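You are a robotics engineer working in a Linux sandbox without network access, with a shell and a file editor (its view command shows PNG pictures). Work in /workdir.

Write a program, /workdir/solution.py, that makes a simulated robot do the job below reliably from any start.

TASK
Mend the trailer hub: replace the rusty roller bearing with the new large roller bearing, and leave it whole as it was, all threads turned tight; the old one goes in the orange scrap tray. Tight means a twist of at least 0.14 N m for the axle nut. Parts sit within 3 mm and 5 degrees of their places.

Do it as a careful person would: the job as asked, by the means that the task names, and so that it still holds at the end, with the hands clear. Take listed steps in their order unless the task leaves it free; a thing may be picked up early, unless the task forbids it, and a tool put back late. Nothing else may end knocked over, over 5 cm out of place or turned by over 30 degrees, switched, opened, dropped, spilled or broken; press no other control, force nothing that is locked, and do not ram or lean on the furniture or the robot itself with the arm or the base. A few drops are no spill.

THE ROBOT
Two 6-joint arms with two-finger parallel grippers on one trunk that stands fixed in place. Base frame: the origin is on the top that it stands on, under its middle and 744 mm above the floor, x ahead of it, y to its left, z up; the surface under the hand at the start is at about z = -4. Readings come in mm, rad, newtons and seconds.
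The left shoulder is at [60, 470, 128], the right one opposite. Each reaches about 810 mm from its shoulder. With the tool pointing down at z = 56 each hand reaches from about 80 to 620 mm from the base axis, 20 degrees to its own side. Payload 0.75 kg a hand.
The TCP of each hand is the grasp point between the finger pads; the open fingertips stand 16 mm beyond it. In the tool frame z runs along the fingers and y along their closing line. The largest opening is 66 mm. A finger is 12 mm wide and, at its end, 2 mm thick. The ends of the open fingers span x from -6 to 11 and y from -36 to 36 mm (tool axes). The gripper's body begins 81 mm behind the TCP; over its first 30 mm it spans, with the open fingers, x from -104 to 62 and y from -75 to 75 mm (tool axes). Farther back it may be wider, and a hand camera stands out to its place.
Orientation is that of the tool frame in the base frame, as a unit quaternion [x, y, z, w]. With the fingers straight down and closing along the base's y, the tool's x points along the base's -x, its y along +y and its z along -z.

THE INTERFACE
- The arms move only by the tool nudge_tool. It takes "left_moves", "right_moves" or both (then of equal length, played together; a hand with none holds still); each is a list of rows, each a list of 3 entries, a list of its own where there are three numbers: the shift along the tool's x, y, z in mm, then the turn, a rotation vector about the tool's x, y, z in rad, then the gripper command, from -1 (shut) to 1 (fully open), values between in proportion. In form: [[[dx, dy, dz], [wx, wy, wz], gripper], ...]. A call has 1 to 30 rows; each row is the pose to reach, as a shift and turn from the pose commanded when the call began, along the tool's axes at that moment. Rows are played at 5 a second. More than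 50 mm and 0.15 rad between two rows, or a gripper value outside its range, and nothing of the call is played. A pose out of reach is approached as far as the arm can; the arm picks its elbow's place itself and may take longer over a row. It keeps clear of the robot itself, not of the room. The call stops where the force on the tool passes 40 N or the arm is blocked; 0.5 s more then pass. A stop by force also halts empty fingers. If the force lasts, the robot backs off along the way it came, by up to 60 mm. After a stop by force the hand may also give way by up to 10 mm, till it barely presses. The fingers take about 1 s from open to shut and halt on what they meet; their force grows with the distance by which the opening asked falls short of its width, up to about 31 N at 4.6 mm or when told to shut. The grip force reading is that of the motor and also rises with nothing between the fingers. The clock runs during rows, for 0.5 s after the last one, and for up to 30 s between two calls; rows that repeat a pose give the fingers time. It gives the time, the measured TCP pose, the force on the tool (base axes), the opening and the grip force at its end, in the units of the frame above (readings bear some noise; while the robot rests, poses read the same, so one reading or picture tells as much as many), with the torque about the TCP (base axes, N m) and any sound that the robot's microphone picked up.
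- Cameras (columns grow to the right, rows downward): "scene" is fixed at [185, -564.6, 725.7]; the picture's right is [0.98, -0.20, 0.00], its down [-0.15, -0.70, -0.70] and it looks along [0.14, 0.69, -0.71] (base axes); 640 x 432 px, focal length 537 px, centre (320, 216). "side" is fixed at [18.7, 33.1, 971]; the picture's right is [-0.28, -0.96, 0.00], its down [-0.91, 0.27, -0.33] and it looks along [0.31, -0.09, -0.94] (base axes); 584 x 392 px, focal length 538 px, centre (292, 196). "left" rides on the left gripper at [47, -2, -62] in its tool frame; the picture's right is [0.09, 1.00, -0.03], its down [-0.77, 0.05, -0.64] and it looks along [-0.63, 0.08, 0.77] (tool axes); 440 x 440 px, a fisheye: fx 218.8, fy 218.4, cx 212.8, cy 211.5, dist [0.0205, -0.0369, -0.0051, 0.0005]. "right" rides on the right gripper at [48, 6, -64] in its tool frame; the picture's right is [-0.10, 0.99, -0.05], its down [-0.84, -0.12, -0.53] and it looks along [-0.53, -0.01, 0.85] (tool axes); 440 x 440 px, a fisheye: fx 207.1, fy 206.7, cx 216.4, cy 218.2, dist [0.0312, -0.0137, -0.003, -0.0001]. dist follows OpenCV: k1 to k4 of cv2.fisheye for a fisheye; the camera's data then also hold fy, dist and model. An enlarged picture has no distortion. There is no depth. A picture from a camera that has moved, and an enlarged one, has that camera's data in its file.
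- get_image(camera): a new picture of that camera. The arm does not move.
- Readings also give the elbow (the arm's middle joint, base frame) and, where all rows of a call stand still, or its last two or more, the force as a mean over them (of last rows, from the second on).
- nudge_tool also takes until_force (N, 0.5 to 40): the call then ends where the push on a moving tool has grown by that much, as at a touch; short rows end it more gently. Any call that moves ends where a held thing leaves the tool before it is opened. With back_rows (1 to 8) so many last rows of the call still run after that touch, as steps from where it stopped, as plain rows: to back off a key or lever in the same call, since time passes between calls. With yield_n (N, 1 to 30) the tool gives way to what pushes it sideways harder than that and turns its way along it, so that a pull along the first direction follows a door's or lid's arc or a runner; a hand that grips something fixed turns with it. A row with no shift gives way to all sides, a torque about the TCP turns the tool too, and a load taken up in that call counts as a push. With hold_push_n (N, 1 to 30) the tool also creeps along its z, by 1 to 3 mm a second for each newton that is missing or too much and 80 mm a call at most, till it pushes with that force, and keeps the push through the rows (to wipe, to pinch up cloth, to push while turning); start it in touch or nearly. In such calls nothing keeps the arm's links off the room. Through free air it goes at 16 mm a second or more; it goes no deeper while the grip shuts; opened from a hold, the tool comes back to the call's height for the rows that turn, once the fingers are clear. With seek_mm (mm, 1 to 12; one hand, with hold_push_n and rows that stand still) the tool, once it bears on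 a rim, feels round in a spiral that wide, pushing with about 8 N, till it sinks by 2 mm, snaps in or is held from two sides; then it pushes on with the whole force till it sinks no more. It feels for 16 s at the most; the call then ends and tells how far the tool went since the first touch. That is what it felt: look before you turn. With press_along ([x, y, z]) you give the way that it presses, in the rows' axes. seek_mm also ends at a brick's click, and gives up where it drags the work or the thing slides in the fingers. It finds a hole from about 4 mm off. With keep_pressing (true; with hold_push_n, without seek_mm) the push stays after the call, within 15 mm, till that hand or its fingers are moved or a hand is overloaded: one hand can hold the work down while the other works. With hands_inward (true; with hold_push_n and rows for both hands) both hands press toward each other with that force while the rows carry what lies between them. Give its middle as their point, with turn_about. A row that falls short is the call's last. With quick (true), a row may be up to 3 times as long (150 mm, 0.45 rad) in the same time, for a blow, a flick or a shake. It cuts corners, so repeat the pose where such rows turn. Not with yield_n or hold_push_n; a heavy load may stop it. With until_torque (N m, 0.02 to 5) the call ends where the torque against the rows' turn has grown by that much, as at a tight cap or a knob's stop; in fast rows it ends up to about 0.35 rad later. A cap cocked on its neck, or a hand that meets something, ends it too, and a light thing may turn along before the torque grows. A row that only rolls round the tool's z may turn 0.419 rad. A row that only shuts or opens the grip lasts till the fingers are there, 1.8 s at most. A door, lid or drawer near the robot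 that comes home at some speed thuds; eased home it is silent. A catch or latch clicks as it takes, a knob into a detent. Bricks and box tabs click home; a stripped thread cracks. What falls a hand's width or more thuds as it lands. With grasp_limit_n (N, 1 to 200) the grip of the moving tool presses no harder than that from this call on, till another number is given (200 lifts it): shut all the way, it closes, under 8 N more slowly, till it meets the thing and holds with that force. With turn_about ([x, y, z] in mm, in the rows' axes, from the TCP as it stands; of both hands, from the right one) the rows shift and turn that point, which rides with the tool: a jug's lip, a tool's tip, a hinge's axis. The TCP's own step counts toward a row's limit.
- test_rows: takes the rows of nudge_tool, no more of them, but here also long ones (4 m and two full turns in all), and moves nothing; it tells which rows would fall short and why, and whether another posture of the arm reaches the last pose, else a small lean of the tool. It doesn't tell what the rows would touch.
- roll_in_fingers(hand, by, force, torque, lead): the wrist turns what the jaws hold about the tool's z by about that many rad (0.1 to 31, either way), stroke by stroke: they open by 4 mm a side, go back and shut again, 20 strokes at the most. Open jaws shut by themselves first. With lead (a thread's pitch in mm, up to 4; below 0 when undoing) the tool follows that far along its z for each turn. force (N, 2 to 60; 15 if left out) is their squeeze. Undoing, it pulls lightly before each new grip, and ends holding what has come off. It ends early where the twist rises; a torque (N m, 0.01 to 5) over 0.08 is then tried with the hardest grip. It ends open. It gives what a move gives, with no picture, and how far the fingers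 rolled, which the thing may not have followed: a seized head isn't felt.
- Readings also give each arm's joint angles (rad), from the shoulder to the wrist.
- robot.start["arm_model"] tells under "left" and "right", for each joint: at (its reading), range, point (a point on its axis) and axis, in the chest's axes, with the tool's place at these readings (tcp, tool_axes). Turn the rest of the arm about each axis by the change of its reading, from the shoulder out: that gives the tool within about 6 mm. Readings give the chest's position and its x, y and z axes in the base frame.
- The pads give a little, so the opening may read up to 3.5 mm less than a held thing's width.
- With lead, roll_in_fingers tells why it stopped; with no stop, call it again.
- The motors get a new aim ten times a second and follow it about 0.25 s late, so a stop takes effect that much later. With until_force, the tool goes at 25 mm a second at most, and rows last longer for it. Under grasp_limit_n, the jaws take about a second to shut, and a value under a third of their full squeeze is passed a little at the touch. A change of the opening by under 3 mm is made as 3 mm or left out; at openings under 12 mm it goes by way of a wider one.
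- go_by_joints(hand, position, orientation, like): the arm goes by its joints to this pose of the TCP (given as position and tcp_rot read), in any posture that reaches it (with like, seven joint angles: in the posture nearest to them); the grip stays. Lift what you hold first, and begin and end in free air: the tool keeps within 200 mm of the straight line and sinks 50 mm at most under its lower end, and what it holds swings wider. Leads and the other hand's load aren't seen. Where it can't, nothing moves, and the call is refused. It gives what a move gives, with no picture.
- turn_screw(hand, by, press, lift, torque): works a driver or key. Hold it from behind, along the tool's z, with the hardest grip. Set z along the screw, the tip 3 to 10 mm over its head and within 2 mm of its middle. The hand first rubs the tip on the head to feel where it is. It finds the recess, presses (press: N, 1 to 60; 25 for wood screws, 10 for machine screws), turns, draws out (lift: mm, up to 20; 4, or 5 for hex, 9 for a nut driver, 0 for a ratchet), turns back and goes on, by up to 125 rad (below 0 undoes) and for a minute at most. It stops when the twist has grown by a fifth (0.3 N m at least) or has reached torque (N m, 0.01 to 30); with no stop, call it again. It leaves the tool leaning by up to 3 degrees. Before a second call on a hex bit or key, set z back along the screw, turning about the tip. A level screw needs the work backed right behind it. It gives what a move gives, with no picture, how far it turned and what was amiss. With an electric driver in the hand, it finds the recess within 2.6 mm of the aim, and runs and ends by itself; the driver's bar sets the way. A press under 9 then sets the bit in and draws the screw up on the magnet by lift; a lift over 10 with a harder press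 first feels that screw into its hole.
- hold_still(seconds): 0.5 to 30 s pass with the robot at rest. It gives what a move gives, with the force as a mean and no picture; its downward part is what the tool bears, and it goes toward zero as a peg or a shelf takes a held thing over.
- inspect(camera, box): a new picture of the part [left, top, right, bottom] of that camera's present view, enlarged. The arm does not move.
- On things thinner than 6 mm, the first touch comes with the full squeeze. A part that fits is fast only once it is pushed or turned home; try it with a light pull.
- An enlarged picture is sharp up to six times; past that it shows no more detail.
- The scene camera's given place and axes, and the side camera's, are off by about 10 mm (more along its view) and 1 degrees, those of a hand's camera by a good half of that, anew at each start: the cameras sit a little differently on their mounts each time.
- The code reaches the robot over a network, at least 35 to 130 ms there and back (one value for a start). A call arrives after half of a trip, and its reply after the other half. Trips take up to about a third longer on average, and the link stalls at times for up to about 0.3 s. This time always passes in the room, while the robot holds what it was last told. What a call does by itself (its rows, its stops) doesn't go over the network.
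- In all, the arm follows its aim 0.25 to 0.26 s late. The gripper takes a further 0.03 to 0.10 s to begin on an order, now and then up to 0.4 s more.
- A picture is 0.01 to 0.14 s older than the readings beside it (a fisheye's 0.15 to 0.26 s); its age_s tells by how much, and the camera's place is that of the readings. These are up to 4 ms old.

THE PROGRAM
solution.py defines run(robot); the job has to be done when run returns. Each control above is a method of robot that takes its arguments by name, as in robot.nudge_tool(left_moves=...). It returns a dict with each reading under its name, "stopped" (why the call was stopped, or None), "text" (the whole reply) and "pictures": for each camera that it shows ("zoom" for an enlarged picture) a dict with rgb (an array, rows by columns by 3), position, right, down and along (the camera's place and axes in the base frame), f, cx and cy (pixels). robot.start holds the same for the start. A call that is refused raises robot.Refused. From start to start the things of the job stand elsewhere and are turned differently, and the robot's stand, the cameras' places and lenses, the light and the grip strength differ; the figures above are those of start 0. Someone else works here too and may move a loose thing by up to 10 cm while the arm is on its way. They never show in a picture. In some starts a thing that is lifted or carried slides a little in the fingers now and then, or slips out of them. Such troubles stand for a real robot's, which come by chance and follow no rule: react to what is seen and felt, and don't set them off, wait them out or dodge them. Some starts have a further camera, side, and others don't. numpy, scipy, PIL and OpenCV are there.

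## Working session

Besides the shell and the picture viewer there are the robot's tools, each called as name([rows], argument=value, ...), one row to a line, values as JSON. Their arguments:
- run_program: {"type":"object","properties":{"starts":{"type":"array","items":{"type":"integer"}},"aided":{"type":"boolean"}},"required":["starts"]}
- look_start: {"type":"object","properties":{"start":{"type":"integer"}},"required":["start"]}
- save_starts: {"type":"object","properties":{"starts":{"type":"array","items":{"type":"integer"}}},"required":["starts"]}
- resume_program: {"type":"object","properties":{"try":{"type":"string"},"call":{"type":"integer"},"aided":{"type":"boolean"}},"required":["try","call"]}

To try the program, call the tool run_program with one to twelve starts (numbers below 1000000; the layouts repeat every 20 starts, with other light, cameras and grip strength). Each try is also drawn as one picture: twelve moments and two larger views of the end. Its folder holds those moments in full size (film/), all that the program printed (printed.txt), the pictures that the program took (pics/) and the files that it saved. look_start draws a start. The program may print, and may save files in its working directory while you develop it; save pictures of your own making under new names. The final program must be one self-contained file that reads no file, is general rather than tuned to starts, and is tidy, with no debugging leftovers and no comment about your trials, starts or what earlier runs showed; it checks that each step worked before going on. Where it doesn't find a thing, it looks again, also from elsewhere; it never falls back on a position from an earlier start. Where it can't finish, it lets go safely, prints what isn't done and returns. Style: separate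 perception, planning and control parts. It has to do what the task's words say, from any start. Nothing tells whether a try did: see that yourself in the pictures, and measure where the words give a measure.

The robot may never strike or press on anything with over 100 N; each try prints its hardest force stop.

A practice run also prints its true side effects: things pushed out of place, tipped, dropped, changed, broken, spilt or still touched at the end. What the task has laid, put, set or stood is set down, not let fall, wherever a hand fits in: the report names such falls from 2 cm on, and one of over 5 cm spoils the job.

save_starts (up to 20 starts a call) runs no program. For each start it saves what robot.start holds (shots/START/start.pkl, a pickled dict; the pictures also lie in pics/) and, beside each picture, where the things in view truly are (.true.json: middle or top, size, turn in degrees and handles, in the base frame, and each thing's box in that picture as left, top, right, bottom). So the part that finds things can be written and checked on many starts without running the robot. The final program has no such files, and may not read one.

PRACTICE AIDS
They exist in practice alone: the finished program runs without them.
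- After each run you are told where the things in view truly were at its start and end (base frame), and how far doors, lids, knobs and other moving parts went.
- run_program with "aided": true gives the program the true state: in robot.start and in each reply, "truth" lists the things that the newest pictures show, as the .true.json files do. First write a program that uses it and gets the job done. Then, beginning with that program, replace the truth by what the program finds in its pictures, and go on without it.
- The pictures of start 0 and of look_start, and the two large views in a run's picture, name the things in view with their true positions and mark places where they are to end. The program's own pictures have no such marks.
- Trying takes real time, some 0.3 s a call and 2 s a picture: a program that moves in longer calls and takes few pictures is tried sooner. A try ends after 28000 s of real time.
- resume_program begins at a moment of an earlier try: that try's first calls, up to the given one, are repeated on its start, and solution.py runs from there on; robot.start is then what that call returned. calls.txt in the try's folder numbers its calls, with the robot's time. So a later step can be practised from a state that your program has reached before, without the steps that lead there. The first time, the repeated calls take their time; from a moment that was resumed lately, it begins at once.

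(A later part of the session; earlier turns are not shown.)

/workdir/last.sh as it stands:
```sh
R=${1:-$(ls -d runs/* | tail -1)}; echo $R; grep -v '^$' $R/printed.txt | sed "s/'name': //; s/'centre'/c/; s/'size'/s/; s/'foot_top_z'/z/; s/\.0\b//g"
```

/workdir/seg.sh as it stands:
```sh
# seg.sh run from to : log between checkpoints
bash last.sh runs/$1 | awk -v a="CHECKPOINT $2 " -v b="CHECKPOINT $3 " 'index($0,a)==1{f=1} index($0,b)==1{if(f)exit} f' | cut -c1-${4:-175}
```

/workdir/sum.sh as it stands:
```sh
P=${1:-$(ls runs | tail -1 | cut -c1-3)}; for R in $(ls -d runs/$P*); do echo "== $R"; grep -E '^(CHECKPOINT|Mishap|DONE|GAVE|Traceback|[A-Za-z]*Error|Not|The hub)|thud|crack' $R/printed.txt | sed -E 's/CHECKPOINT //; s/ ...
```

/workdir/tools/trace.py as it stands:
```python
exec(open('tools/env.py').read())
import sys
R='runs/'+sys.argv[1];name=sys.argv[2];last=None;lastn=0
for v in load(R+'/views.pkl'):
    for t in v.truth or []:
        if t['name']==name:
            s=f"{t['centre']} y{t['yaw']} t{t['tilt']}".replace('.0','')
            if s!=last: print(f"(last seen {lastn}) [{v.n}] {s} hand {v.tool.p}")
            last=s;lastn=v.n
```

run_program(starts=[80,82,83,85,86,89], aided=true)

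```text
start 80: the program ran to its end; ended at 1737 s after 1005 calls; force stops 0; side effects: none; picture: runs/061_start80/film.png
truly, at the start (base frame, mm): large roller bearing middle [280.0, -205.0, 4.0], turned 168.0 degrees; trailer hub middle [348.0, -7.0, 67.0], turned -84.0 degrees; dust cap middle [348.0, -7.0, 114.0], turned -84.0 degrees; scrap top [368.0, 259.0, 0.0], turned -74.0 degrees; orange scrap tray middle [368.0, 259.0, 10.0], turned -74.0 degrees; trailer hub leaflet middle [585.0, 34.0, 127.0], turned -82.0 degrees; orange blade fuse middle [319.0, -362.0, 19.0], turned -135.0 degrees; green blade fuse middle [349.0, -392.0, 19.0], turned -135.0 degrees; green blade fuse middle [278.0, -404.0, 19.0], turned -135.0 degrees; yellow blade fuse middle [307.0, -434.0, 19.0], turned -135.0 degrees; orange blade fuse middle [379.0, -421.0, 19.0], turned -135.0 degrees; fuse stand middle [343.0, -428.0, 5.0], turned -135.0 degrees
truly, at the end (base frame, mm): large roller bearing middle [348.0, -7.0, 43.0], turned -138.0 degrees; trailer hub middle [347.0, -7.0, 67.0], turned -86.0 degrees; dust cap middle [348.0, -7.0, 114.0], turned 43.0 degrees; rusty roller bearing middle [367.0, 260.0, 8.0], turned 3.0 degrees; scrap top [368.0, 259.0, 0.0], turned -74.0 degrees; green blade fuse middle [278.0, -404.0, 19.0], turned -135.0 degrees; orange blade fuse middle [319.0, -362.0, 19.0], turned -135.0 degrees; yellow blade fuse middle [307.0, -434.0, 19.0], turned -135.0 degrees; green blade fuse middle [349.0, -392.0, 19.0], turned -135.0 degrees; red blade fuse middle [337.0, -463.0, 19.0], turned -135.0 degrees; orange blade fuse middle [379.0, -421.0, 19.0], turned -135.0 degrees; fuse stand middle [343.0, -428.0, 5.0],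 turned -135.0 degrees; yellow blade fuse middle [367.0, -493.0, 19.0], turned -135.0 degrees; blue blade fuse middle [409.0, -451.0, 19.0], turned -135.0 degrees; orange scrap tray middle [368.0, 259.0, 10.0], turned -74.0 degrees

start 82: the program ran to its end; ended at 3321 s after 1786 calls; force stops 0; side effects: none; picture: runs/061_start82/film.png
truly, at the start (base frame, mm): large roller bearing middle [308.0, -179.0, 6.0], turned -121.0 degrees; trailer hub middle [326.0, -60.0, 67.0], turned -85.0 degrees; dust cap middle [326.0, -60.0, 111.0], turned -85.0 degrees; scrap top [371.0, 103.0, 2.0], turned -116.0 degrees; orange scrap tray middle [371.0, 103.0, 13.0], turned -116.0 degrees; trailer hub leaflet middle [575.0, -111.0, 123.0], turned -83.0 degrees; blue blade fuse middle [351.0, -463.0, 25.0], turned -68.0 degrees; orange blade fuse middle [307.0, -480.0, 25.0], turned -68.0 degrees; green blade fuse middle [263.0, -498.0, 25.0], turned -68.0 degrees; orange blade fuse middle [219.0, -515.0, 25.0], turned -68.0 degrees; yellow blade fuse middle [376.0, -525.0, 25.0], turned -68.0 degrees; fuse stand middle [297.0, -520.0, 9.0], turned -68.0 degrees; red blade fuse middle [331.0, -542.0, 25.0], turned -68.0 degrees
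truly, at the end (base frame, mm): large roller bearing middle [41.0, -211.0, 6.0], turned 129.0 degrees; trailer hub middle [182.0, -166.0, 25.0], turned -87.0 degrees; small roller bearing middle [181.0, -167.0, 53.0], turned -86.0 degrees; axle washer middle [181.0, -167.0, 63.0], turned -82.0 degrees; axle nut middle [154.0, -47.0, 4.0], turned -171.0 degrees; dust cap middle [344.0, -270.0, 15.0], turned -101.0 degrees; rusty roller bearing middle [371.0, 102.0, 10.0], turned -43.0 degrees; scrap top [371.0, 103.0, 2.0], turned -116.0 degrees; orange blade fuse middle [307.0, -480.0, 25.0], turned -68.0 degrees; green blade fuse middle [263.0, -498.0, 25.0], turned -68.0 degrees; blue blade fuse middle [351.0, -463.0, 25.0], turned -68.0 degrees; orange blade fuse middle [219.0, -515.0, 25.0], turned -68.0 degrees; fuse stand middle [297.0, -520.0, 9.0], turned -68.0 degrees; red blade fuse middle [331.0, -542.0, 25.0], turned -68.0 degrees; yellow blade fuse middle [287.0, -560.0, 25.0], turned -68.0 degrees; yellow blade fuse middle [376.0, -525.0, 25.0], turned -68.0 degrees

start 83: the program ran to its end; ended at 1749 s after 980 calls; force stops 0; side effects: none; picture: runs/061_start83/film.png
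truly, at the start (base frame, mm): large roller bearing middle [226.0, -174.0, 7.0], turned -15.0 degrees; trailer hub middle [332.0, -76.0, 71.0], turned -94.0 degrees; dust cap middle [332.0, -76.0, 118.0], turned -94.0 degrees; scrap top [312.0, 167.0, 3.0], turned -109.0 degrees; trailer hub leaflet middle [511.0, -171.0, 124.0], turned -88.0 degrees; orange scrap tray middle [312.0, 167.0, 13.0], turned -109.0 degrees; orange blade fuse middle [295.0, -464.0, 24.0], turned -90.0 degrees; blue blade fuse middle [339.0, -465.0, 24.0], turned -90.0 degrees; green blade fuse middle [250.0, -464.0, 24.0], turned -90.0 degrees; orange blade fuse middle [206.0, -464.0, 24.0], turned -90.0 degrees; fuse stand middle [272.0, -496.0, 9.0], turned -90.0 degrees
truly, at the end (base frame, mm): large roller bearing middle [332.0, -76.0, 47.0], turned 86.0 degrees; trailer hub middle [331.0, -76.0, 71.0], turned -94.0 degrees; dust cap middle [332.0, -76.0, 118.0], turned -156.0 degrees; rusty roller bearing middle [312.0, 167.0, 11.0], turned -93.0 degrees; scrap top [312.0, 167.0, 3.0], turned -109.0 degrees; green blade fuse middle [250.0, -464.0, 24.0], turned -90.0 degrees; orange blade fuse middle [206.0, -464.0, 24.0], turned -90.0 degrees; orange blade fuse middle [295.0, -464.0, 24.0], turned -90.0 degrees; blue blade fuse middle [339.0, -465.0, 24.0], turned -90.0 degrees; yellow blade fuse middle [250.0, -527.0, 24.0], turned -90.0 degrees; fuse stand middle [272.0, -496.0, 9.0], turned -90.0 degrees; green blade fuse middle [205.0, -527.0, 24.0], turned -90.0 degrees; red blade fuse middle [294.0, -527.0, 24.0], turned -90.0 degrees; yellow blade fuse middle [339.0, -527.0, 24.0], turned -90.0 degrees; orange scrap tray middle [312.0, 167.0, 13.0], turned -109.0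 degrees; trailer hub leaflet middle [511.0, -171.0, 124.0], turned -88.0 degrees

start 85: the program ran to its end; ended at 1555 s after 919 calls; force stops 0; side effects: none; picture: runs/061_start85/film.png
truly, at the start (base frame, mm): large roller bearing middle [241.0, -108.0, 6.0], turned 22.0 degrees; trailer hub middle [341.0, -11.0, 69.0], turned -87.0 degrees; dust cap middle [341.0, -11.0, 116.0], turned -87.0 degrees; scrap top [327.0, 224.0, 2.0], turned -55.0 degrees; orange scrap tray middle [327.0, 224.0, 12.0], turned -55.0 degrees; trailer hub leaflet middle [576.0, 71.0, 121.0], turned -80.0 degrees; orange blade fuse middle [265.0, -361.0, 21.0], turned -132.0 degrees; green blade fuse middle [296.0, -389.0, 21.0], turned -132.0 degrees; green blade fuse middle [226.0, -405.0, 21.0], turned -132.0 degrees; orange blade fuse middle [327.0, -417.0, 21.0], turned -132.0 degrees; yellow blade fuse middle [257.0, -433.0, 21.0], turned -132.0 degrees; fuse stand middle [292.0, -425.0, 7.0], turned -132.0 degrees; blue blade fuse middle [358.0, -444.0, 21.0], turned -132.0 degrees; red blade fuse middle [288.0, -460.0, 21.0], turned -132.0 degrees
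truly, at the end (base frame, mm): large roller bearing middle [341.0, -11.0, 45.0], turned 122.0 degrees; trailer hub middle [341.0, -11.0, 69.0], turned -89.0 degrees; dust cap middle [341.0, -11.0, 116.0], turned 100.0 degrees; rusty roller bearing middle [328.0, 225.0, 10.0], turned -96.0 degrees; scrap top [327.0, 224.0, 2.0], turned -55.0 degrees; orange blade fuse middle [265.0, -361.0, 21.0], turned -132.0 degrees; green blade fuse middle [226.0, -405.0, 21.0], turned -132.0 degrees; green blade fuse middle [296.0, -389.0, 21.0], turned -132.0 degrees; yellow blade fuse middle [257.0, -433.0, 21.0], turned -132.0 degrees; orange blade fuse middle [327.0, -417.0, 21.0], turned -132.0 degrees; red blade fuse middle [288.0, -460.0, 21.0], turned -132.0 degrees; fuse stand middle [292.0, -425.0, 7.0], turned -132.0 degrees; blue blade fuse middle [358.0, -444.0, 21.0], turned -132.0 degrees; yellow blade fuse middle [319.0, -488.0, 21.0], turned -132.0 degrees; orange scrap tray middle [327.0, 224.0, 12.0], turned -55.0 degrees

start 86: the program ran to its end; ended at 4824 s after 2697 calls; force stops 0; side effects: none; picture: runs/061_start86/film.png
truly, at the start (base frame, mm): large roller bearing middle [417.0, -128.0, 6.0], turned 87.0 degrees; trailer hub middle [369.0, 106.0, 65.0], turned -97.0 degrees; dust cap middle [369.0, 106.0, 109.0], turned -97.0 degrees; scrap top [349.0, 326.0, 1.0], turned -112.0 degrees; orange scrap tray middle [349.0, 326.0, 12.0], turned -112.0 degrees; orange blade fuse middle [271.0, -303.0, 22.0], turned -93.0 degrees; blue blade fuse middle [315.0, -305.0, 22.0], turned -93.0 degrees; green blade fuse middle [227.0, -300.0, 22.0], turned -93.0 degrees; orange blade fuse middle [183.0, -298.0, 22.0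], turned -93.0 degrees; trailer hub leaflet middle [622.0, 126.0, 127.0], turned -98.0 degrees; fuse stand middle [248.0, -333.0, 8.0], turned -93.0 degrees; red blade fuse middle [268.0, -365.0, 22.0], turned -93.0 degrees; yellow blade fuse middle [312.0, -367.0, 22.0], turned -93.0 degrees; yellow blade fuse middle [224.0, -363.0, 22.0], turned -93.0 degrees; green blade fuse middle [180.0, -361.0, 22.0], turned -93.0 degrees
truly, at the end (base frame, mm):

start 89: the program ran to its end; ended at 1778 s after 972 calls; force stops 0; side effects: none; picture: runs/061_start89/film.png
truly, at the start (base frame, mm): large roller bearing middle [278.0, -151.0, 5.0], turned 171.0 degrees; trailer hub middle [333.0, 20.0, 66.0], turned -90.0 degrees; dust cap middle [333.0, 20.0, 112.0], turned -90.0 degrees; scrap top [297.0, 215.0, 1.0], turned -112.0 degrees; orange scrap tray middle [297.0, 215.0, 12.0], turned -112.0 degrees; trailer hub leaflet middle [535.0, -73.0, 128.0], turned -87.0 degrees; blue blade fuse middle [313.0, -364.0, 21.0], turned -70.0 degrees; orange blade fuse middle [273.0, -379.0, 21.0], turned -70.0 degrees; green blade fuse middle [233.0, -394.0, 21.0], turned -70.0 degrees; orange blade fuse middle [192.0, -409.0, 21.0], turned -70.0 degrees; yellow blade fuse middle [334.0, -420.0, 21.0], turned -70.0 degrees; fuse stand middle [263.0, -415.0, 6.0], turned -70.0 degrees; red blade fuse middle [294.0, -435.0, 21.0], turned -70.0 degrees; yellow blade fuse middle [254.0, -451.0, 21.0], turned -70.0 degrees
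truly, at the end (base frame, mm): large roller bearing middle [333.0, 20.0, 43.0], turned 78.0 degrees; trailer hub middle [333.0, 19.0, 66.0], turned -88.0 degrees; dust cap middle [333.0, 20.0, 112.0], turned 169.0 degrees; rusty roller bearing middle [296.0, 216.0, 9.0], turned -60.0 degrees; scrap top [297.0, 215.0, 1.0], turned -112.0 degrees; orange blade fuse middle [273.0, -379.0, 21.0], turned -70.0 degrees; green blade fuse middle [233.0, -394.0, 21.0], turned -70.0 degrees; blue blade fuse middle [313.0, -364.0, 21.0], turned -70.0 degrees; orange blade fuse middle [192.0, -409.0, 21.0], turned -70.0 degrees; red blade fuse middle [294.0, -435.0, 21.0], turned -70.0 degrees; yellow blade fuse middle [254.0, -451.0, 21.0], turned -70.0 degrees; yellow blade fuse middle [334.0, -420.0, 21.0], turned -70.0 degrees; green blade fuse middle [213.0, -466.0, 21.0], turned -70.0 degrees; fuse stand middle [263.0, -415.0, 6.0], turned -70.0 degrees; orange scrap tray middle [297.0, 215.0, 12.0], turned -112.0 degrees; trailer hub leaflet middle [535.0, -73.0, 128.0], turned -87.0 degrees
```

```bash
cd /workdir && bash sum.sh | sed -E 's/^[0-9]+ find new;[0-9]+ - cap;[0-9]+ - nut;[0-9]+ - hub;//' | cut -c1-900
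```

```text
== runs/061_start80
274 - rusty;348 + new;!INJECT tip new;372 find new;392 turn_up new;429 find new;436 + new;495 + hub;562 + nut;!INJECT tip nut;610 find nut;630 turn_up nut;655 find nut;663 + nut;813 + cap;!INJECT tip cap;!INJECT tip cap;874 find cap;892 turn_up cap;915 find cap;921 turn_up cap;941 find cap;947 + cap;999 check_tray rusty;DONE;1004 end;
== runs/061_start82
249 - rusty;313 + new;!INJECT tip new;373 find new;!new is not to be found.;609 find new;!new is not to be found.;844 find new;!new is not to be found.;1079 find new;!new is not to be found.;1316 find new;!new is not to be found.;1551 find new;!new is not to be found.;GAVE UP ['the new is not fitted', 'the hub is not fitted', 'the small bearing is not fitte;1785 end;
== runs/061_start83
249 - rusty;309 + new;!INJECT tip new;376 find new;394 turn_up new;429 find new;447 turn_up new;479 find new;491 + new;535 + hub;599 + nut;!INJECT tip nut;653 find nut;671 turn_up nut;!nut slipped;685 find nut;706 + nut;843 + cap;!INJECT tip cap;!cap slipped;889 find cap;909 turn_up cap;929 find cap;935 + cap;974 check_tray rusty;DONE;979 end;
== runs/061_start85
239 - rusty;310 + new;!INJECT tip new;337 find new;357 turn_up new;394 find new;400 + new;460 + hub;524 + nut;!INJECT tip nut;544 find nut;562 turn_up nut;584 find nut;590 + nut;742 + cap;!INJECT tip cap;820 + cap;!cap gone;823 find cap;841 turn_up cap;862 find cap;868 + cap;913 check_tray rusty;DONE;918 end;
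== runs/061_start86
253 - rusty;286 + new;!INJECT tip new;307 find new;327 turn_up new;366 find new;373 + new;418 + hub;464 + nut;!INJECT tip nut;508 find nut;528 turn_up nut;552 find nut;558 + nut;695 + cap;!INJECT tip cap;!left hand did not get where it was sent.;915 find cap;!cap is not to be found.;1173 find cap;!cap is not to be found.;1429 find cap;!cap is not to be found.;1678 find cap;!cap is not to be found.;1930 find cap;!cap is not to be found.;2182 find cap;!cap is not to be found.;2439 find cap;!cap is not to be found.;GAVE UP ['the cap is not fitted'];2696 end;
== runs/061_start89
260 - rusty;292 + new;!INJECT tip new;316 find new;334 turn_up new;367 find new;373 + new;453 + hub;531 + nut;!INJECT tip nut;593 find nut;613 turn_up nut;639 find nut;645 + nut;776 + cap;!INJECT tip cap;!INJECT tip cap;832 find cap;852 turn_up cap;873 find cap;883 turn_up cap;910 find cap;920 + cap;967 check_tray rusty;DONE;971 end;
```

```bash
cd /workdir; python3 tools/trace.py 061_start82 "large roller bearing" | tail -4;  python3 tools/trace.py 061_start86 "dust cap" | tail -5; grep -c thud runs/061_start86/printed.txt; grep -B4 "did not get where" runs/061_start86/printed.txt | cut -c1-200; echo; bash seg.sh 061_start83 671 706 | grep -v "lag\|UNSURE" | cut -c1-150 | head -20; grep -B5 "cap slipped" runs/061_start83/printed.txt | cut -c1-150
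```

```text
(last seen 0) [5] [308, -179, 6] y-121 t0 hand [302.8 265.7 247.3]
(last seen 321) [341] [246, -273, 6] y-44 t0 hand [ 238.3 -309.2  101.7]
(last seen 351) [378] [41, -211, 6] y129 t180 hand [ 120.7 -209.8  101.6]
(last seen 85) [94] [371, 103, 116] y-96 t1 hand [370.4 100.7 123.7]
(last seen 94) [98] [372, 103, 121] y-96 t1 hand [371.  100.8 128.7]
(last seen 98) [102] [375, 100, 129] y-97 t2 hand [373.6  97.6 137.4]
(last seen 102) [108] [175, 3, 57] y-71 t1 hand [175.    1.3  64. ]
(last seen 108) [118] [175, 3, 14] y-70 t0 hand [174.6   1.2  58. ]
0
  [910] 1626 l nu2 tip=[471.1  71.2  88. ] ax=[ 0.3 -0.2] y=-0.63 F=[-7  8 -2] Tz=-0.05 w=63.7 
  [913] 1628 l nu1 tip=[470.7  71.6  98.6] ax=[ 0.4 -0.3] y=-0.63 F=[-6  7 -1] Tz=-0.01 w=63.7 
  [914] 1631 l nu11 tip=[439.2  41.  121.1] ax=[ 1.3 -1.6] y=0.63 F=[-3  3  0] Tz=0.02 w=63.7 
  [915] 1632 l nu4 tip=[436.9  43.8  58.9] ax=[-1.9  2. ] y=0.63 F=[ 6 -8  0] Tz=0.02 w=63.7 
Mishap: the left hand did not get where it was sent.

CHECKPOINT 671 turn_up axle nut
  [672] 1190 r nu10 tip=[ 290.8 -208.7   64.2] ax=[-8.3 35.8] y=0.97 F=[0 1 1] Tz=-0.05 w=65.7 
   SEE#87 axle nut c=[ 290.8 -208.8] z=-1.8 h=70 t=89.9 d=[-0.2  0.2  0.3] sup=0.82 paint=0.91  0.4s
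  [675] 1193 r nu3 tip=[ 291.7 -209.5   35.5] ax=[-7.8 35.9] y=0.96 F=[1 1 2] Tz=0.1 w=65.7 
   SEE#88 axle nut c=[ 290.6 -209. ] z=-1.7 h=57 t=89.8 d=[-0.2 -0.2  0.2] sup=0.83 paint=0.89  0.5s
  [678] 1196 r nu2 tip=[ 291.5 -209.7   34.2] ax=[-7.9 35.9] y=0.96 F=[0 0 2] Tz=0.04 w=40.7 
  [679] 1198 r nu4 tip=[ 290.4 -208.7   25.4] ax=[-7.9 36.1] y=0.96 F=[2 0 3] Tz=0.11 w=40.7 
  [680] 1199 r nu5 tip=[ 291.5 -208.7    9.3] ax=[-7.9 35.9] y=0.97 F=[1 1 2] Tz=0.12 w=40.7 
     trim 1 miss [ 0.3 -0.  -0.3]
  [682] 1202 r nu2 tip=[ 290.5 -209.1    8.6] ax=[-8.  36.1] y=0.96 F=[1 1 1] Tz=-0.05 w=26.2 
  [683] 1204 r nu10 tip=[ 291.1 -209.1   50.9] ax=[-8.  36.4] y=0.97 F=[0 1 1] Tz=0.07 w=0 {'stopped': 'the held thing left the tool'}
  [685] 1207 r nu2 tip=[ 291.  -209.1   50.9] ax=[-8.  36.4] y=0.97 F=[ 1 -1  0] Tz=0.08 w=40.9 
Mishap: the axle nut slipped out of the fingers.
CHECKPOINT 685 find axle nut
  [686] 1208 r nu2 tip=[ 291.  -209.1   50.9] ax=[-8.  36.4] y=0.97 F=[-1 -1  0] Tz=-0.05 w=65.9 
  [687] 1211 r nu10 tip=[ 286.6 -249.8   89.8] ax=[0.4 0.2] y=0.66 F=[-3 -3 -1] Tz=0.03 w=65.9 
  [688] 1212 r go0 tip=[ 286.7 -249.7   89.5] ax=[0.4 0.1] y=0.66 F=[2 2 1] Tz=-0.02 w=65.9 
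  [689] 1213 r nu1 tip=[ 285.8 -249.    87.4] ax=[-0.1  0.1] y=0.67 F=[-1 -1  1] Tz=-0.02 w=65.9 
   TRUTH nut [289,-239] z[-1,11] y-55 t180
  [692] 1217 r nu11 tip=[ 251.4 -221.5   85.8] ax=[-0.2 -0.2] y=-0.66 F=[ 3  4 -1] Tz=0.01 w=65.9 
     trim 1 miss [ 0.4 -0.4 -1. ]
  [885] 1577 r nu2 tip=[  92.2 -215.2   19.9] ax=[-35.1 -11. ] y=-1.10 F=[ 0 -2  4] Tz=0.02 w=49.1 
  [886] 1580 r nu10 tip=[  92.9 -215.5   58.6] ax=[-35.3 -11.6] y=-1.10 F=[ 0 -1 -3] Tz=-0.04 w=49.1 
  [887] 1588 r nu21 tip=[ 317.2 -232.7   59.8] ax=[ 1.7 36. ] y=0.80 F=[-1  0  0] Tz=-0.11 w=0.0 {'stopped': 'the held thing left the tool'}
  [889] 1592 r nu2 tip=[ 316.9 -232.2   59.6] ax=[ 1.7 36. ] y=0.80 F=[2 1 1] Tz=0.08 w=65.5 
Mishap: the dust cap slipped out of the fingers.
```

```bash
cd /workdir && ls && wc -l src/* && cat build.py && cat src/10_geometry.py src/20_views.py
```

```text
br.sh
brief.sh
build.py
devhooks.py
devlib.py
ed.py
exp.py
exp_drop.py
exp_flip.py
exp_full.py
exp_steps.py
exph.py
final_055.py
last.sh
pics
runs
seg.sh
shots
solution.py
src
src_bak_054
src_bak_057
start0
sum.sh
tools
view
  196 src/10_geometry.py
  231 src/20_views.py
  324 src/30_shapes.py
  245 src/35_parts.py
  197 src/45_planning.py
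  302 src/50_control.py
  408 src/60_skills.py
  237 src/70_job.py
 2140 total
"""build.py final | build.py exp.py [runs/xxx/state_N.pkl]"""
import sys,glob,base64,zlib,re
src=''.join(open(f).read() for f in sorted(glob.glob('src/*.py')))
if sys.argv[1]=='final':
    src=''.join(l for l in src.splitlines(True) if not l.rstrip().endswith('#DBG')).rstrip()+'\n'
else:
    src+='\n'+open('devhooks.py').read()+open(sys.argv[1]).read()
    if len(sys.argv)>2:
        src+=f"\nSTATE_N={re.findall(r'state_(\d+)',sys.argv[2])[0]}\nSTATE={base64.b64encode(zlib.compress(open(sys.argv[2],'rb').read()))!r}\n"
open('solution.py','w').write(src);compile(src,'solution.py','exec');print(len(src),'bytes')
"""Replace the rusty bearing of a trailer hub with two arms and their hand cameras.

The arms first calibrate themselves on the room. Then the dust cap, the axle nut and the
hub (with the small bearing and the washer riding on it) come off and are set aside, the
rusty bearing goes to the scrap tray, and everything goes back on over the new bearing.
Lengths are in mm, angles in rad, forces in N and torques in N m.
"""

import collections
import contextlib
import functools
import itertools
import re
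from dataclasses import dataclass, field

import cv2
import numpy as np
from scipy.spatial import KDTree
from scipy.spatial.transform import Rotation

# =============================================================================
# Geometry and kinematics
# =============================================================================

UP = np.array([0.0, 0.0, 1.0])
HANDS = ("left", "right")
SIDE = {"left": 1.0, "right": -1.0}
FULL_OPENING = 66.0
FINGERTIP = 16.4  # how far the fingertips stand beyond the TCP
PAD_MIDDLE = 3.4  # where the fingertips' middle lies along the tool's x
PAD = np.array([PAD_MIDDLE, 0.0, FINGERTIP])


class Failure(Exception):
    """Something did not go as it should."""


def unit(v):
    v = np.asarray(v, float)
    return v / (np.linalg.norm(v, axis=-1, keepdims=True) + 1e-12)


def turn(rotation_vector):
    return Rotation.from_rotvec(rotation_vector).as_matrix()


def turn_of(matrix):
    return Rotation.from_matrix(matrix).as_rotvec()


def turn_onto(a, b):
    """The shortest rotation that takes direction a to direction b."""
    normal = np.cross(a, b)
    return turn(unit(normal) * np.arctan2(np.linalg.norm(normal), np.dot(a, b)))


def angle_between(a, b):
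    return float(np.arctan2(np.linalg.norm(np.cross(a, b)), np.dot(a, b)))


def wrapped(angle, period=2 * np.pi):
    return (angle + period / 2) % period - period / 2


@dataclass
class Pose:
    p: np.ndarray
    R: np.ndarray = field(default_factory=lambda: np.eye(3))

    def __post_init__(self):
        self.p = np.array(self.p, float)

    def __matmul__(self, other):
        return Pose(self.p + self.R @ other.p, self.R @ other.R)

    def inverse(self):
        return Pose(-self.R.T @ self.p, self.R.T)

    def apply(self, points):
        return np.asarray(points, float) @ self.R.T + self.p

    def shifted(self, by):
        return Pose(self.p + by, self.R)

    def at_height(self, z):
        return Pose([self.p[0], self.p[1], z], self.R)

    def turned(self, rotation_vector, about):
        R = turn(rotation_vector)
        return Pose(about + R @ (self.p - about), R @ self.R)

    @property
    def axis(self):
        return self.R[:, 2]

    @property
    def heading(self):
        """Its turn about the vertical, taken from the y axis (a tool's closing line)."""
        return np.arctan2(-self.R[0, 1], self.R[1, 1])

    @property
    def tilt(self):
        return angle_between(self.axis, UP)

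    @property
    def lean(self):
        """Of a tool: how far its fingertips are swung the way that it faces."""
        return -np.arcsin(self.R[2, 0])


def tool_axes(heading, lean=0.0, sway=0.0):
    """Fingers down, the camera facing `heading`; `lean` swings the fingertips that way."""
    return turn(heading * UP) @ turn([sway, 0, 0]) @ turn([0, -lean, 0]) @ np.diag([-1.0, 1.0, -1.0])


def tool_at(point, heading, lean=0.0):
    """The tool's pose with the middle of its fingertips at the point."""
    R = tool_axes(heading, lean)
    return Pose(point - R @ PAD, R)


def finger_wedges(opening):
    """Each finger as a wedge: the points p of the tool's frame with normals @ p < reaches."""
    for side in (-1, 1):
        normals = np.array([[0, -side, 0], [0, 0, 1], [0, side, 0.36], [1, 0, 0.28], [-1, 0, 0.22]])
        yield normals, normals @ (PAD + [0, side * opening / 2, 0]) + [0, 0, 2, 5.2, 5.2]


def ring(radius, z, angles=np.linspace(0, 2 * np.pi, 24, endpoint=False)):
    angles = np.asarray(angles, float)
    return np.column_stack([radius * np.cos(angles), radius * np.sin(angles), np.full(len(angles), z)])


def lattice(reach, step):
    """Shifts that fill a box with these half sizes."""
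    lines = [np.arange(-np.ceil(r / step), np.ceil(r / step) + 1) * step for r in reach]
    return np.stack(np.meshgrid(*lines), -1).reshape(-1, 3)


def level_distance(a, b):
    return np.linalg.norm(np.asarray(a)[..., :2] - np.asarray(b)[..., :2], axis=-1)


def nearest_rotation(matrix):
    u, _, vt = np.linalg.svd(matrix)
    return u @ vt


class Chain:
    """The six turning joints of one arm, as the robot's own model gives them."""

    def __init__(self, model, chest):
        self.joints = [j for j, (low, high) in enumerate(model["range"]) if high > low]
        self.reference = np.array(model["at"])[self.joints]
        self.limits = np.array(model["range"])[self.joints]
        self.points = np.array(model["point"])[self.joints] + chest
        self.axes = unit(np.array(model["axis"])[self.joints])
        self.tool = Pose(np.array(model["tcp"]) + chest,
                         nearest_rotation(np.array(model["tool_axes"]).T))
        self.shoulder = self.points[1]

    def forward(self, q):
        """The tool's pose and the Jacobian at these joint angles."""
        link, points, axes = Pose(np.zeros(3)), [], []
        turns = turn(self.axes * (q - self.reference)[:, None])
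        for point, axis, R in zip(self.points, self.axes, turns):
            points.append(link.apply(point))
            axes.append(link.R @ axis)
            link = link @ Pose(point - R @ point, R)
        tool = link @ self.tool
        return tool, np.vstack([np.cross(axes, tool.p - np.array(points)).T, np.array(axes).T])

    def solve(self, goal, q):
        """Joint angles near q that give the pose, or None if it is out of reach."""
        q = np.array(q, float)
        for _ in range(40):
            tool, jacobian = self.forward(q)
            miss = np.r_[goal.p - tool.p, turn_of(goal.R @ tool.R.T)]
            if np.abs(miss[:3]).max() < 1e-3 and np.abs(miss[3:]).max() < 1e-5:
                return q
            step = np.linalg.lstsq(jacobian, miss, rcond=None)[0]
            q += step * min(1.0, 0.4 / np.abs(step).max())
        return None


def gauss_newton(residual, x, rounds, step=1e-3):
    """Minimise the squares of residual(x); gives x and its covariance."""
    x = np.array(x, float)
    for _ in range(rounds):
        r = residual(x)
        jacobian = np.array([(residual(x + step * e) - r) / step for e in np.eye(len(x))]).T
        covariance = np.linalg.inv(jacobian.T @ jacobian + 1e-9 * np.eye(len(x)))
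        x -= covariance @ jacobian.T @ r
    return x, covariance


# =============================================================================
# Perception: cameras and self-calibration
# =============================================================================


class View:
    """One picture with its lens and its pose in the base frame."""

    def __init__(self, picture):
        self.rgb = np.ascontiguousarray(picture["rgb"], dtype=np.uint8)
        self.size = np.array(self.rgb.shape[1::-1])
        axes = np.column_stack([picture["right"], picture["down"], picture["along"]])
        self.pose = Pose(picture["position"], nearest_rotation(axes))
        self.focal = np.array([picture["f"], picture.get("fy", picture["f"])], float)
        self.centre = np.array([picture["cx"], picture["cy"]]) - 0.5
        self.dist = picture.get("dist") if picture.get("model") == "fisheye" else None
        self.gains = np.ones(3)  # what makes grey things look grey
        self.tool = None         # for a hand's camera: the pose of that hand ...
        self.opening = None      # ... and the opening of its fingers

    def _bend(self, angle):
        return 1 + sum(k * angle ** (2 * i + 2) for i, k in enumerate(self.dist))

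    def project(self, points):
        v = (np.asarray(points, float) - self.pose.p) @ self.pose.R
        if self.dist is None:
            return v[..., :2] / np.maximum(v[..., 2:], 1e-3) * self.focal + self.centre
        off = np.linalg.norm(v[..., :2], axis=-1, keepdims=True) + 1e-12
        angle = np.minimum(np.arctan2(off, v[..., 2:]), 1.35)
        return v[..., :2] / off * angle * self._bend(angle) * self.focal + self.centre

    def own_rays(self, pixels):
        """Directions of the pixels in the camera's own axes."""
        m = (np.asarray(pixels, float) - self.centre) / self.focal
        if self.dist is None:
            return unit(np.concatenate([m, np.ones_like(m[..., :1])], -1))
        bent = angle = np.linalg.norm(m, axis=-1, keepdims=True) + 1e-12
        for _ in range(8):
            angle = np.minimum(bent / self._bend(angle), 1.35)
        return np.concatenate([m / bent * np.sin(angle), np.cos(angle)], -1)

    def rays(self, pixels):
        return self.own_rays(pixels) @ self.pose.R.T

    def on_level(self, pixels, z):
        """Where the pixels' rays meet the level plane at height z."""
        rays = self.rays(pixels)
        return self.pose.p + rays * (z - self.pose.p[2]) / np.minimum(rays[..., 2:], -1e-3)

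    def pixels_per_mm(self, point):
        return self.focal[0] / np.linalg.norm(point - self.pose.p)

    def shows(self, points, margin=3):
        """Which points lie in the picture."""
        pixels = self.project(points)
        inside = np.all((pixels >= margin) & (pixels < self.size - margin), axis=-1)
        ahead = unit(np.asarray(points, float) - self.pose.p) @ self.pose.axis > 0.3
        if self.dist is not None:
            inside &= np.linalg.norm(pixels - self.centre, axis=-1) < 0.96 * self.focal[0] - margin
        return inside & ahead

    def box_around(self, points, pose):
        """The box that holds the points as seen from a pose; None if enlarging it gains nothing."""
        pixels = self.project((self.pose @ pose.inverse()).apply(points))
        low = np.clip(np.floor(pixels.min(0)), 0, self.size - 24)
        high = np.clip(np.ceil(pixels.max(0)), low + 24, self.size)
        return [int(v) for v in np.r_[low, high]] if max(high - low) < 1.35 * self.focal[0] else None


def sample(image, pixels):
    """Bilinear samples of an image at pixels of any shape (..., 2)."""
    flat = np.asarray(pixels, np.float32).reshape(-1, 2)
    rows = len(flat) // 1024 + 1
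    grid = np.zeros((rows * 1024, 2), np.float32)
    grid[:len(flat)] = np.clip(flat, -1, 4000)
    values = cv2.remap(image, grid.reshape(rows, 1024, 2), None, cv2.INTER_LINEAR,
                       borderMode=cv2.BORDER_REPLICATE)
    return values.reshape((-1,) + image.shape[2:])[:len(flat)].reshape(
        np.shape(pixels)[:-1] + image.shape[2:])


def white_balance(views):
    """The colour gains under which the nearly grey pixels of these pictures are grey."""
    pixels = np.vstack([view.rgb[::4, ::4].reshape(-1, 3) for view in views]).astype(float)
    tints = np.log(pixels[(pixels.min(1) > 70) & (pixels.max(1) < 245)])
    tints -= tints.mean(1, keepdims=True)
    cast = np.zeros(3)
    for reach in (0.14, 0.12, 0.1, 0.1, 0.1):
        cast = np.vstack([cast, tints[np.linalg.norm(tints - cast, axis=1) < reach]]).mean(0)
    return np.exp(-cast)


# Hue and its tolerance in degrees, and the saturation from which on the hue counts.
PAINTS = {"red": (-3, 17, 0.25), "orange": (25, 12, 0.35), "brass": (52, 19, 0.18),
          "rust": (20, 16, 0.2), "mat": (162, 45, 0.1)}


@functools.lru_cache(maxsize=8)
def paint_map(view, paint):
    """For each pixel, how well it has the paint (0 to 1)."""
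    colours = cv2.GaussianBlur((view.rgb * view.gains / 255).astype(np.float32), (0, 0), 1.0)
    hue, saturation, value = cv2.split(cv2.cvtColor(colours, cv2.COLOR_RGB2HSV))
    wanted, tolerance, least = PAINTS[paint]
    return (np.exp(-(wrapped(hue - wanted, 360) / tolerance) ** 4)
            * np.clip((saturation - least) / 0.08, 0, 1) * np.clip(value / 0.06 - 1, 0, 1))


def find_features(view):
    """SIFT features of a fisheye picture, found in an angle-true projection of it."""
    size, focal = 760, 330.0

    def directions(pixels):
        m = (pixels - size / 2) / focal
        off = np.linalg.norm(m, axis=-1, keepdims=True) + 1e-9
        angle = 2 * np.arctan(off / 2)
        return np.concatenate([m / off * np.sin(angle), np.cos(angle)], -1)

    far = view.pose.apply(1000 * directions(np.dstack(np.meshgrid(*[np.arange(size)] * 2))))
    grey = cv2.remap(cv2.cvtColor(view.rgb, cv2.COLOR_RGB2GRAY),
                     view.project(far).astype(np.float32), None, cv2.INTER_CUBIC)
    usable = view.shows(far, 6) & ~behind_fingers(view, far, 8.0)
    sift = cv2.SIFT_create(nfeatures=1200, contrastThreshold=0.012)
    points, descriptors = sift.detectAndCompute(grey, usable.astype(np.uint8))
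    if descriptors is None:
        return np.zeros((0, 3)), np.zeros((0, 128), np.float32)
    descriptors = np.sqrt(descriptors / descriptors.sum(1, keepdims=True))
    return directions(np.array([p.pt for p in points]) - 0.25), descriptors


def match_features(a, b):
    """Index pairs of descriptors that are each other's clear best match."""
    if min(len(a), len(b)) < 3:
        return np.zeros(0, int), np.zeros(0, int)
    distance = np.maximum(2 - 2 * a @ b.T, 0)
    best, rows = distance.argmin(1), np.arange(len(a))
    clear = distance[rows, best] < 0.55 * np.partition(distance, 1, axis=1)[:, 1]
    clear &= distance.argmin(0)[best] == rows
    return rows[clear], best[clear]


def behind_fingers(view, points, margin):
    """Which points a hand camera's own fingers may hide."""
    hidden = np.zeros(np.shape(points)[:-1], bool)
    if view.tool is None:
        return hidden
    to_tool = view.tool.inverse()
    eye = to_tool.apply(view.pose.p)
    ray = to_tool.apply(points) - eye
    for normals, reaches in finger_wedges(view.opening):
        rates = ray @ normals.T + 1e-9
        crossings = (reaches + margin - normals @ eye) / rates
        hidden |= np.where(rates < 0, crossings, 0).max(-1) < np.where(rates > 0, crossings, 1).min(-1)
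    return hidden


@dataclass
class Shot:
    """A hand camera's picture with the arm's readings, for the calibration."""
    hand: str
    view: View
    chain: Chain
    q: np.ndarray


class Calibration:
    """Finds the joints' zero errors and the cameras' true mounts from features of the room.

    Per hand the unknowns are six joint offsets, the camera's shift and turn on the
    tool, and a shift of the whole arm, each in units of its likely size.
    """

    SIZES = np.r_[0.006, 0.01, 0.01, 0.06, 0.06, 0.06, [5.0] * 3, [0.006] * 3, [8.0] * 3]

    def __init__(self, mounts):
        self.given_mounts = mounts
        self.x = np.zeros(2 * len(self.SIZES))
        self.shots, self.features = [], []
        self.pairs, self.rays = np.zeros((0, 2), int), np.zeros((0, 2, 3))
        self.covariance = np.eye(len(self.x))

    def add(self, shot):
        rays, descriptors = find_features(shot.view)
        for k, (other_rays, other_descriptors) in enumerate(self.features):
            if np.linalg.norm(shot.view.pose.p - self.shots[k].view.pose.p) < 25:
                continue
            mine, theirs = match_features(descriptors, other_descriptors)
            if len(mine) >= 12:
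                self.pairs = np.vstack([self.pairs, np.tile([len(self.shots), k], (len(mine), 1))])
                self.rays = np.vstack([self.rays, np.stack([rays[mine], other_rays[theirs]], 1)])
        self.shots.append(shot)
        self.features.append((rays, descriptors))

    def result(self, hand, x=None):
        """Joint offsets, camera mount and shift of one arm."""
        own = (self.x if x is None else x).reshape(2, -1)[HANDS.index(hand)] * self.SIZES
        given = self.given_mounts[hand]
        return own[:6], Pose(given.p + own[6:9], turn(own[9:12]) @ given.R), own[12:]

    def _sight_lines(self, x):
        results = {hand: self.result(hand, x) for hand in HANDS}
        cameras = []
        for shot in self.shots:
            offsets, mount, shift = results[shot.hand]
            cameras.append(shot.chain.forward(shot.q + offsets)[0].shifted(shift) @ mount)
        places = np.array([c.p for c in cameras])[self.pairs]
        axes = np.array([c.R for c in cameras])[self.pairs]
        return places, np.einsum("nkij,nkj->nki", axes, self.rays)

    def _misses(self, x):
        """By what angle each pair of matched sight lines misses meeting."""
        places, rays = self._sight_lines(x)
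        base = unit(places[:, 1] - places[:, 0])
        a, b = np.cross(base, rays[:, 0]), np.cross(base, rays[:, 1])
        return np.sum(a * rays[:, 1], 1) / np.sqrt(np.sum(a * a + b * b, 1) + 1e-3)

    def solve(self):
        for spread in (0.05, 0.03, 0.02, 0.01, 0.006, 0.003, 0.002, 0.0015, 0.0015, 0.0015):
            weight = 1 / (1 + (self._misses(self.x) / spread) ** 2) / spread
            self.x, self.covariance = gauss_newton(
                lambda x: np.r_[weight * self._misses(x), x], self.x, 1)

    def room_points(self):
        """The matched features' places, where the two sight lines cross well."""
        places, rays = self._sight_lines(self.x)
        normal = np.cross(rays[:, 0], rays[:, 1])
        sine = np.linalg.norm(normal, axis=1)
        depth = np.sum(np.cross(places[:, 1] - places[:, 0], rays[:, 1]) * normal, 1) / (sine ** 2 + 1e-9)
        good = (np.abs(self._misses(self.x)) < 0.002) & (sine > 0.15) & (depth > 80)
        return (places[:, 0] + rays[:, 0] * depth[:, None])[good]
```

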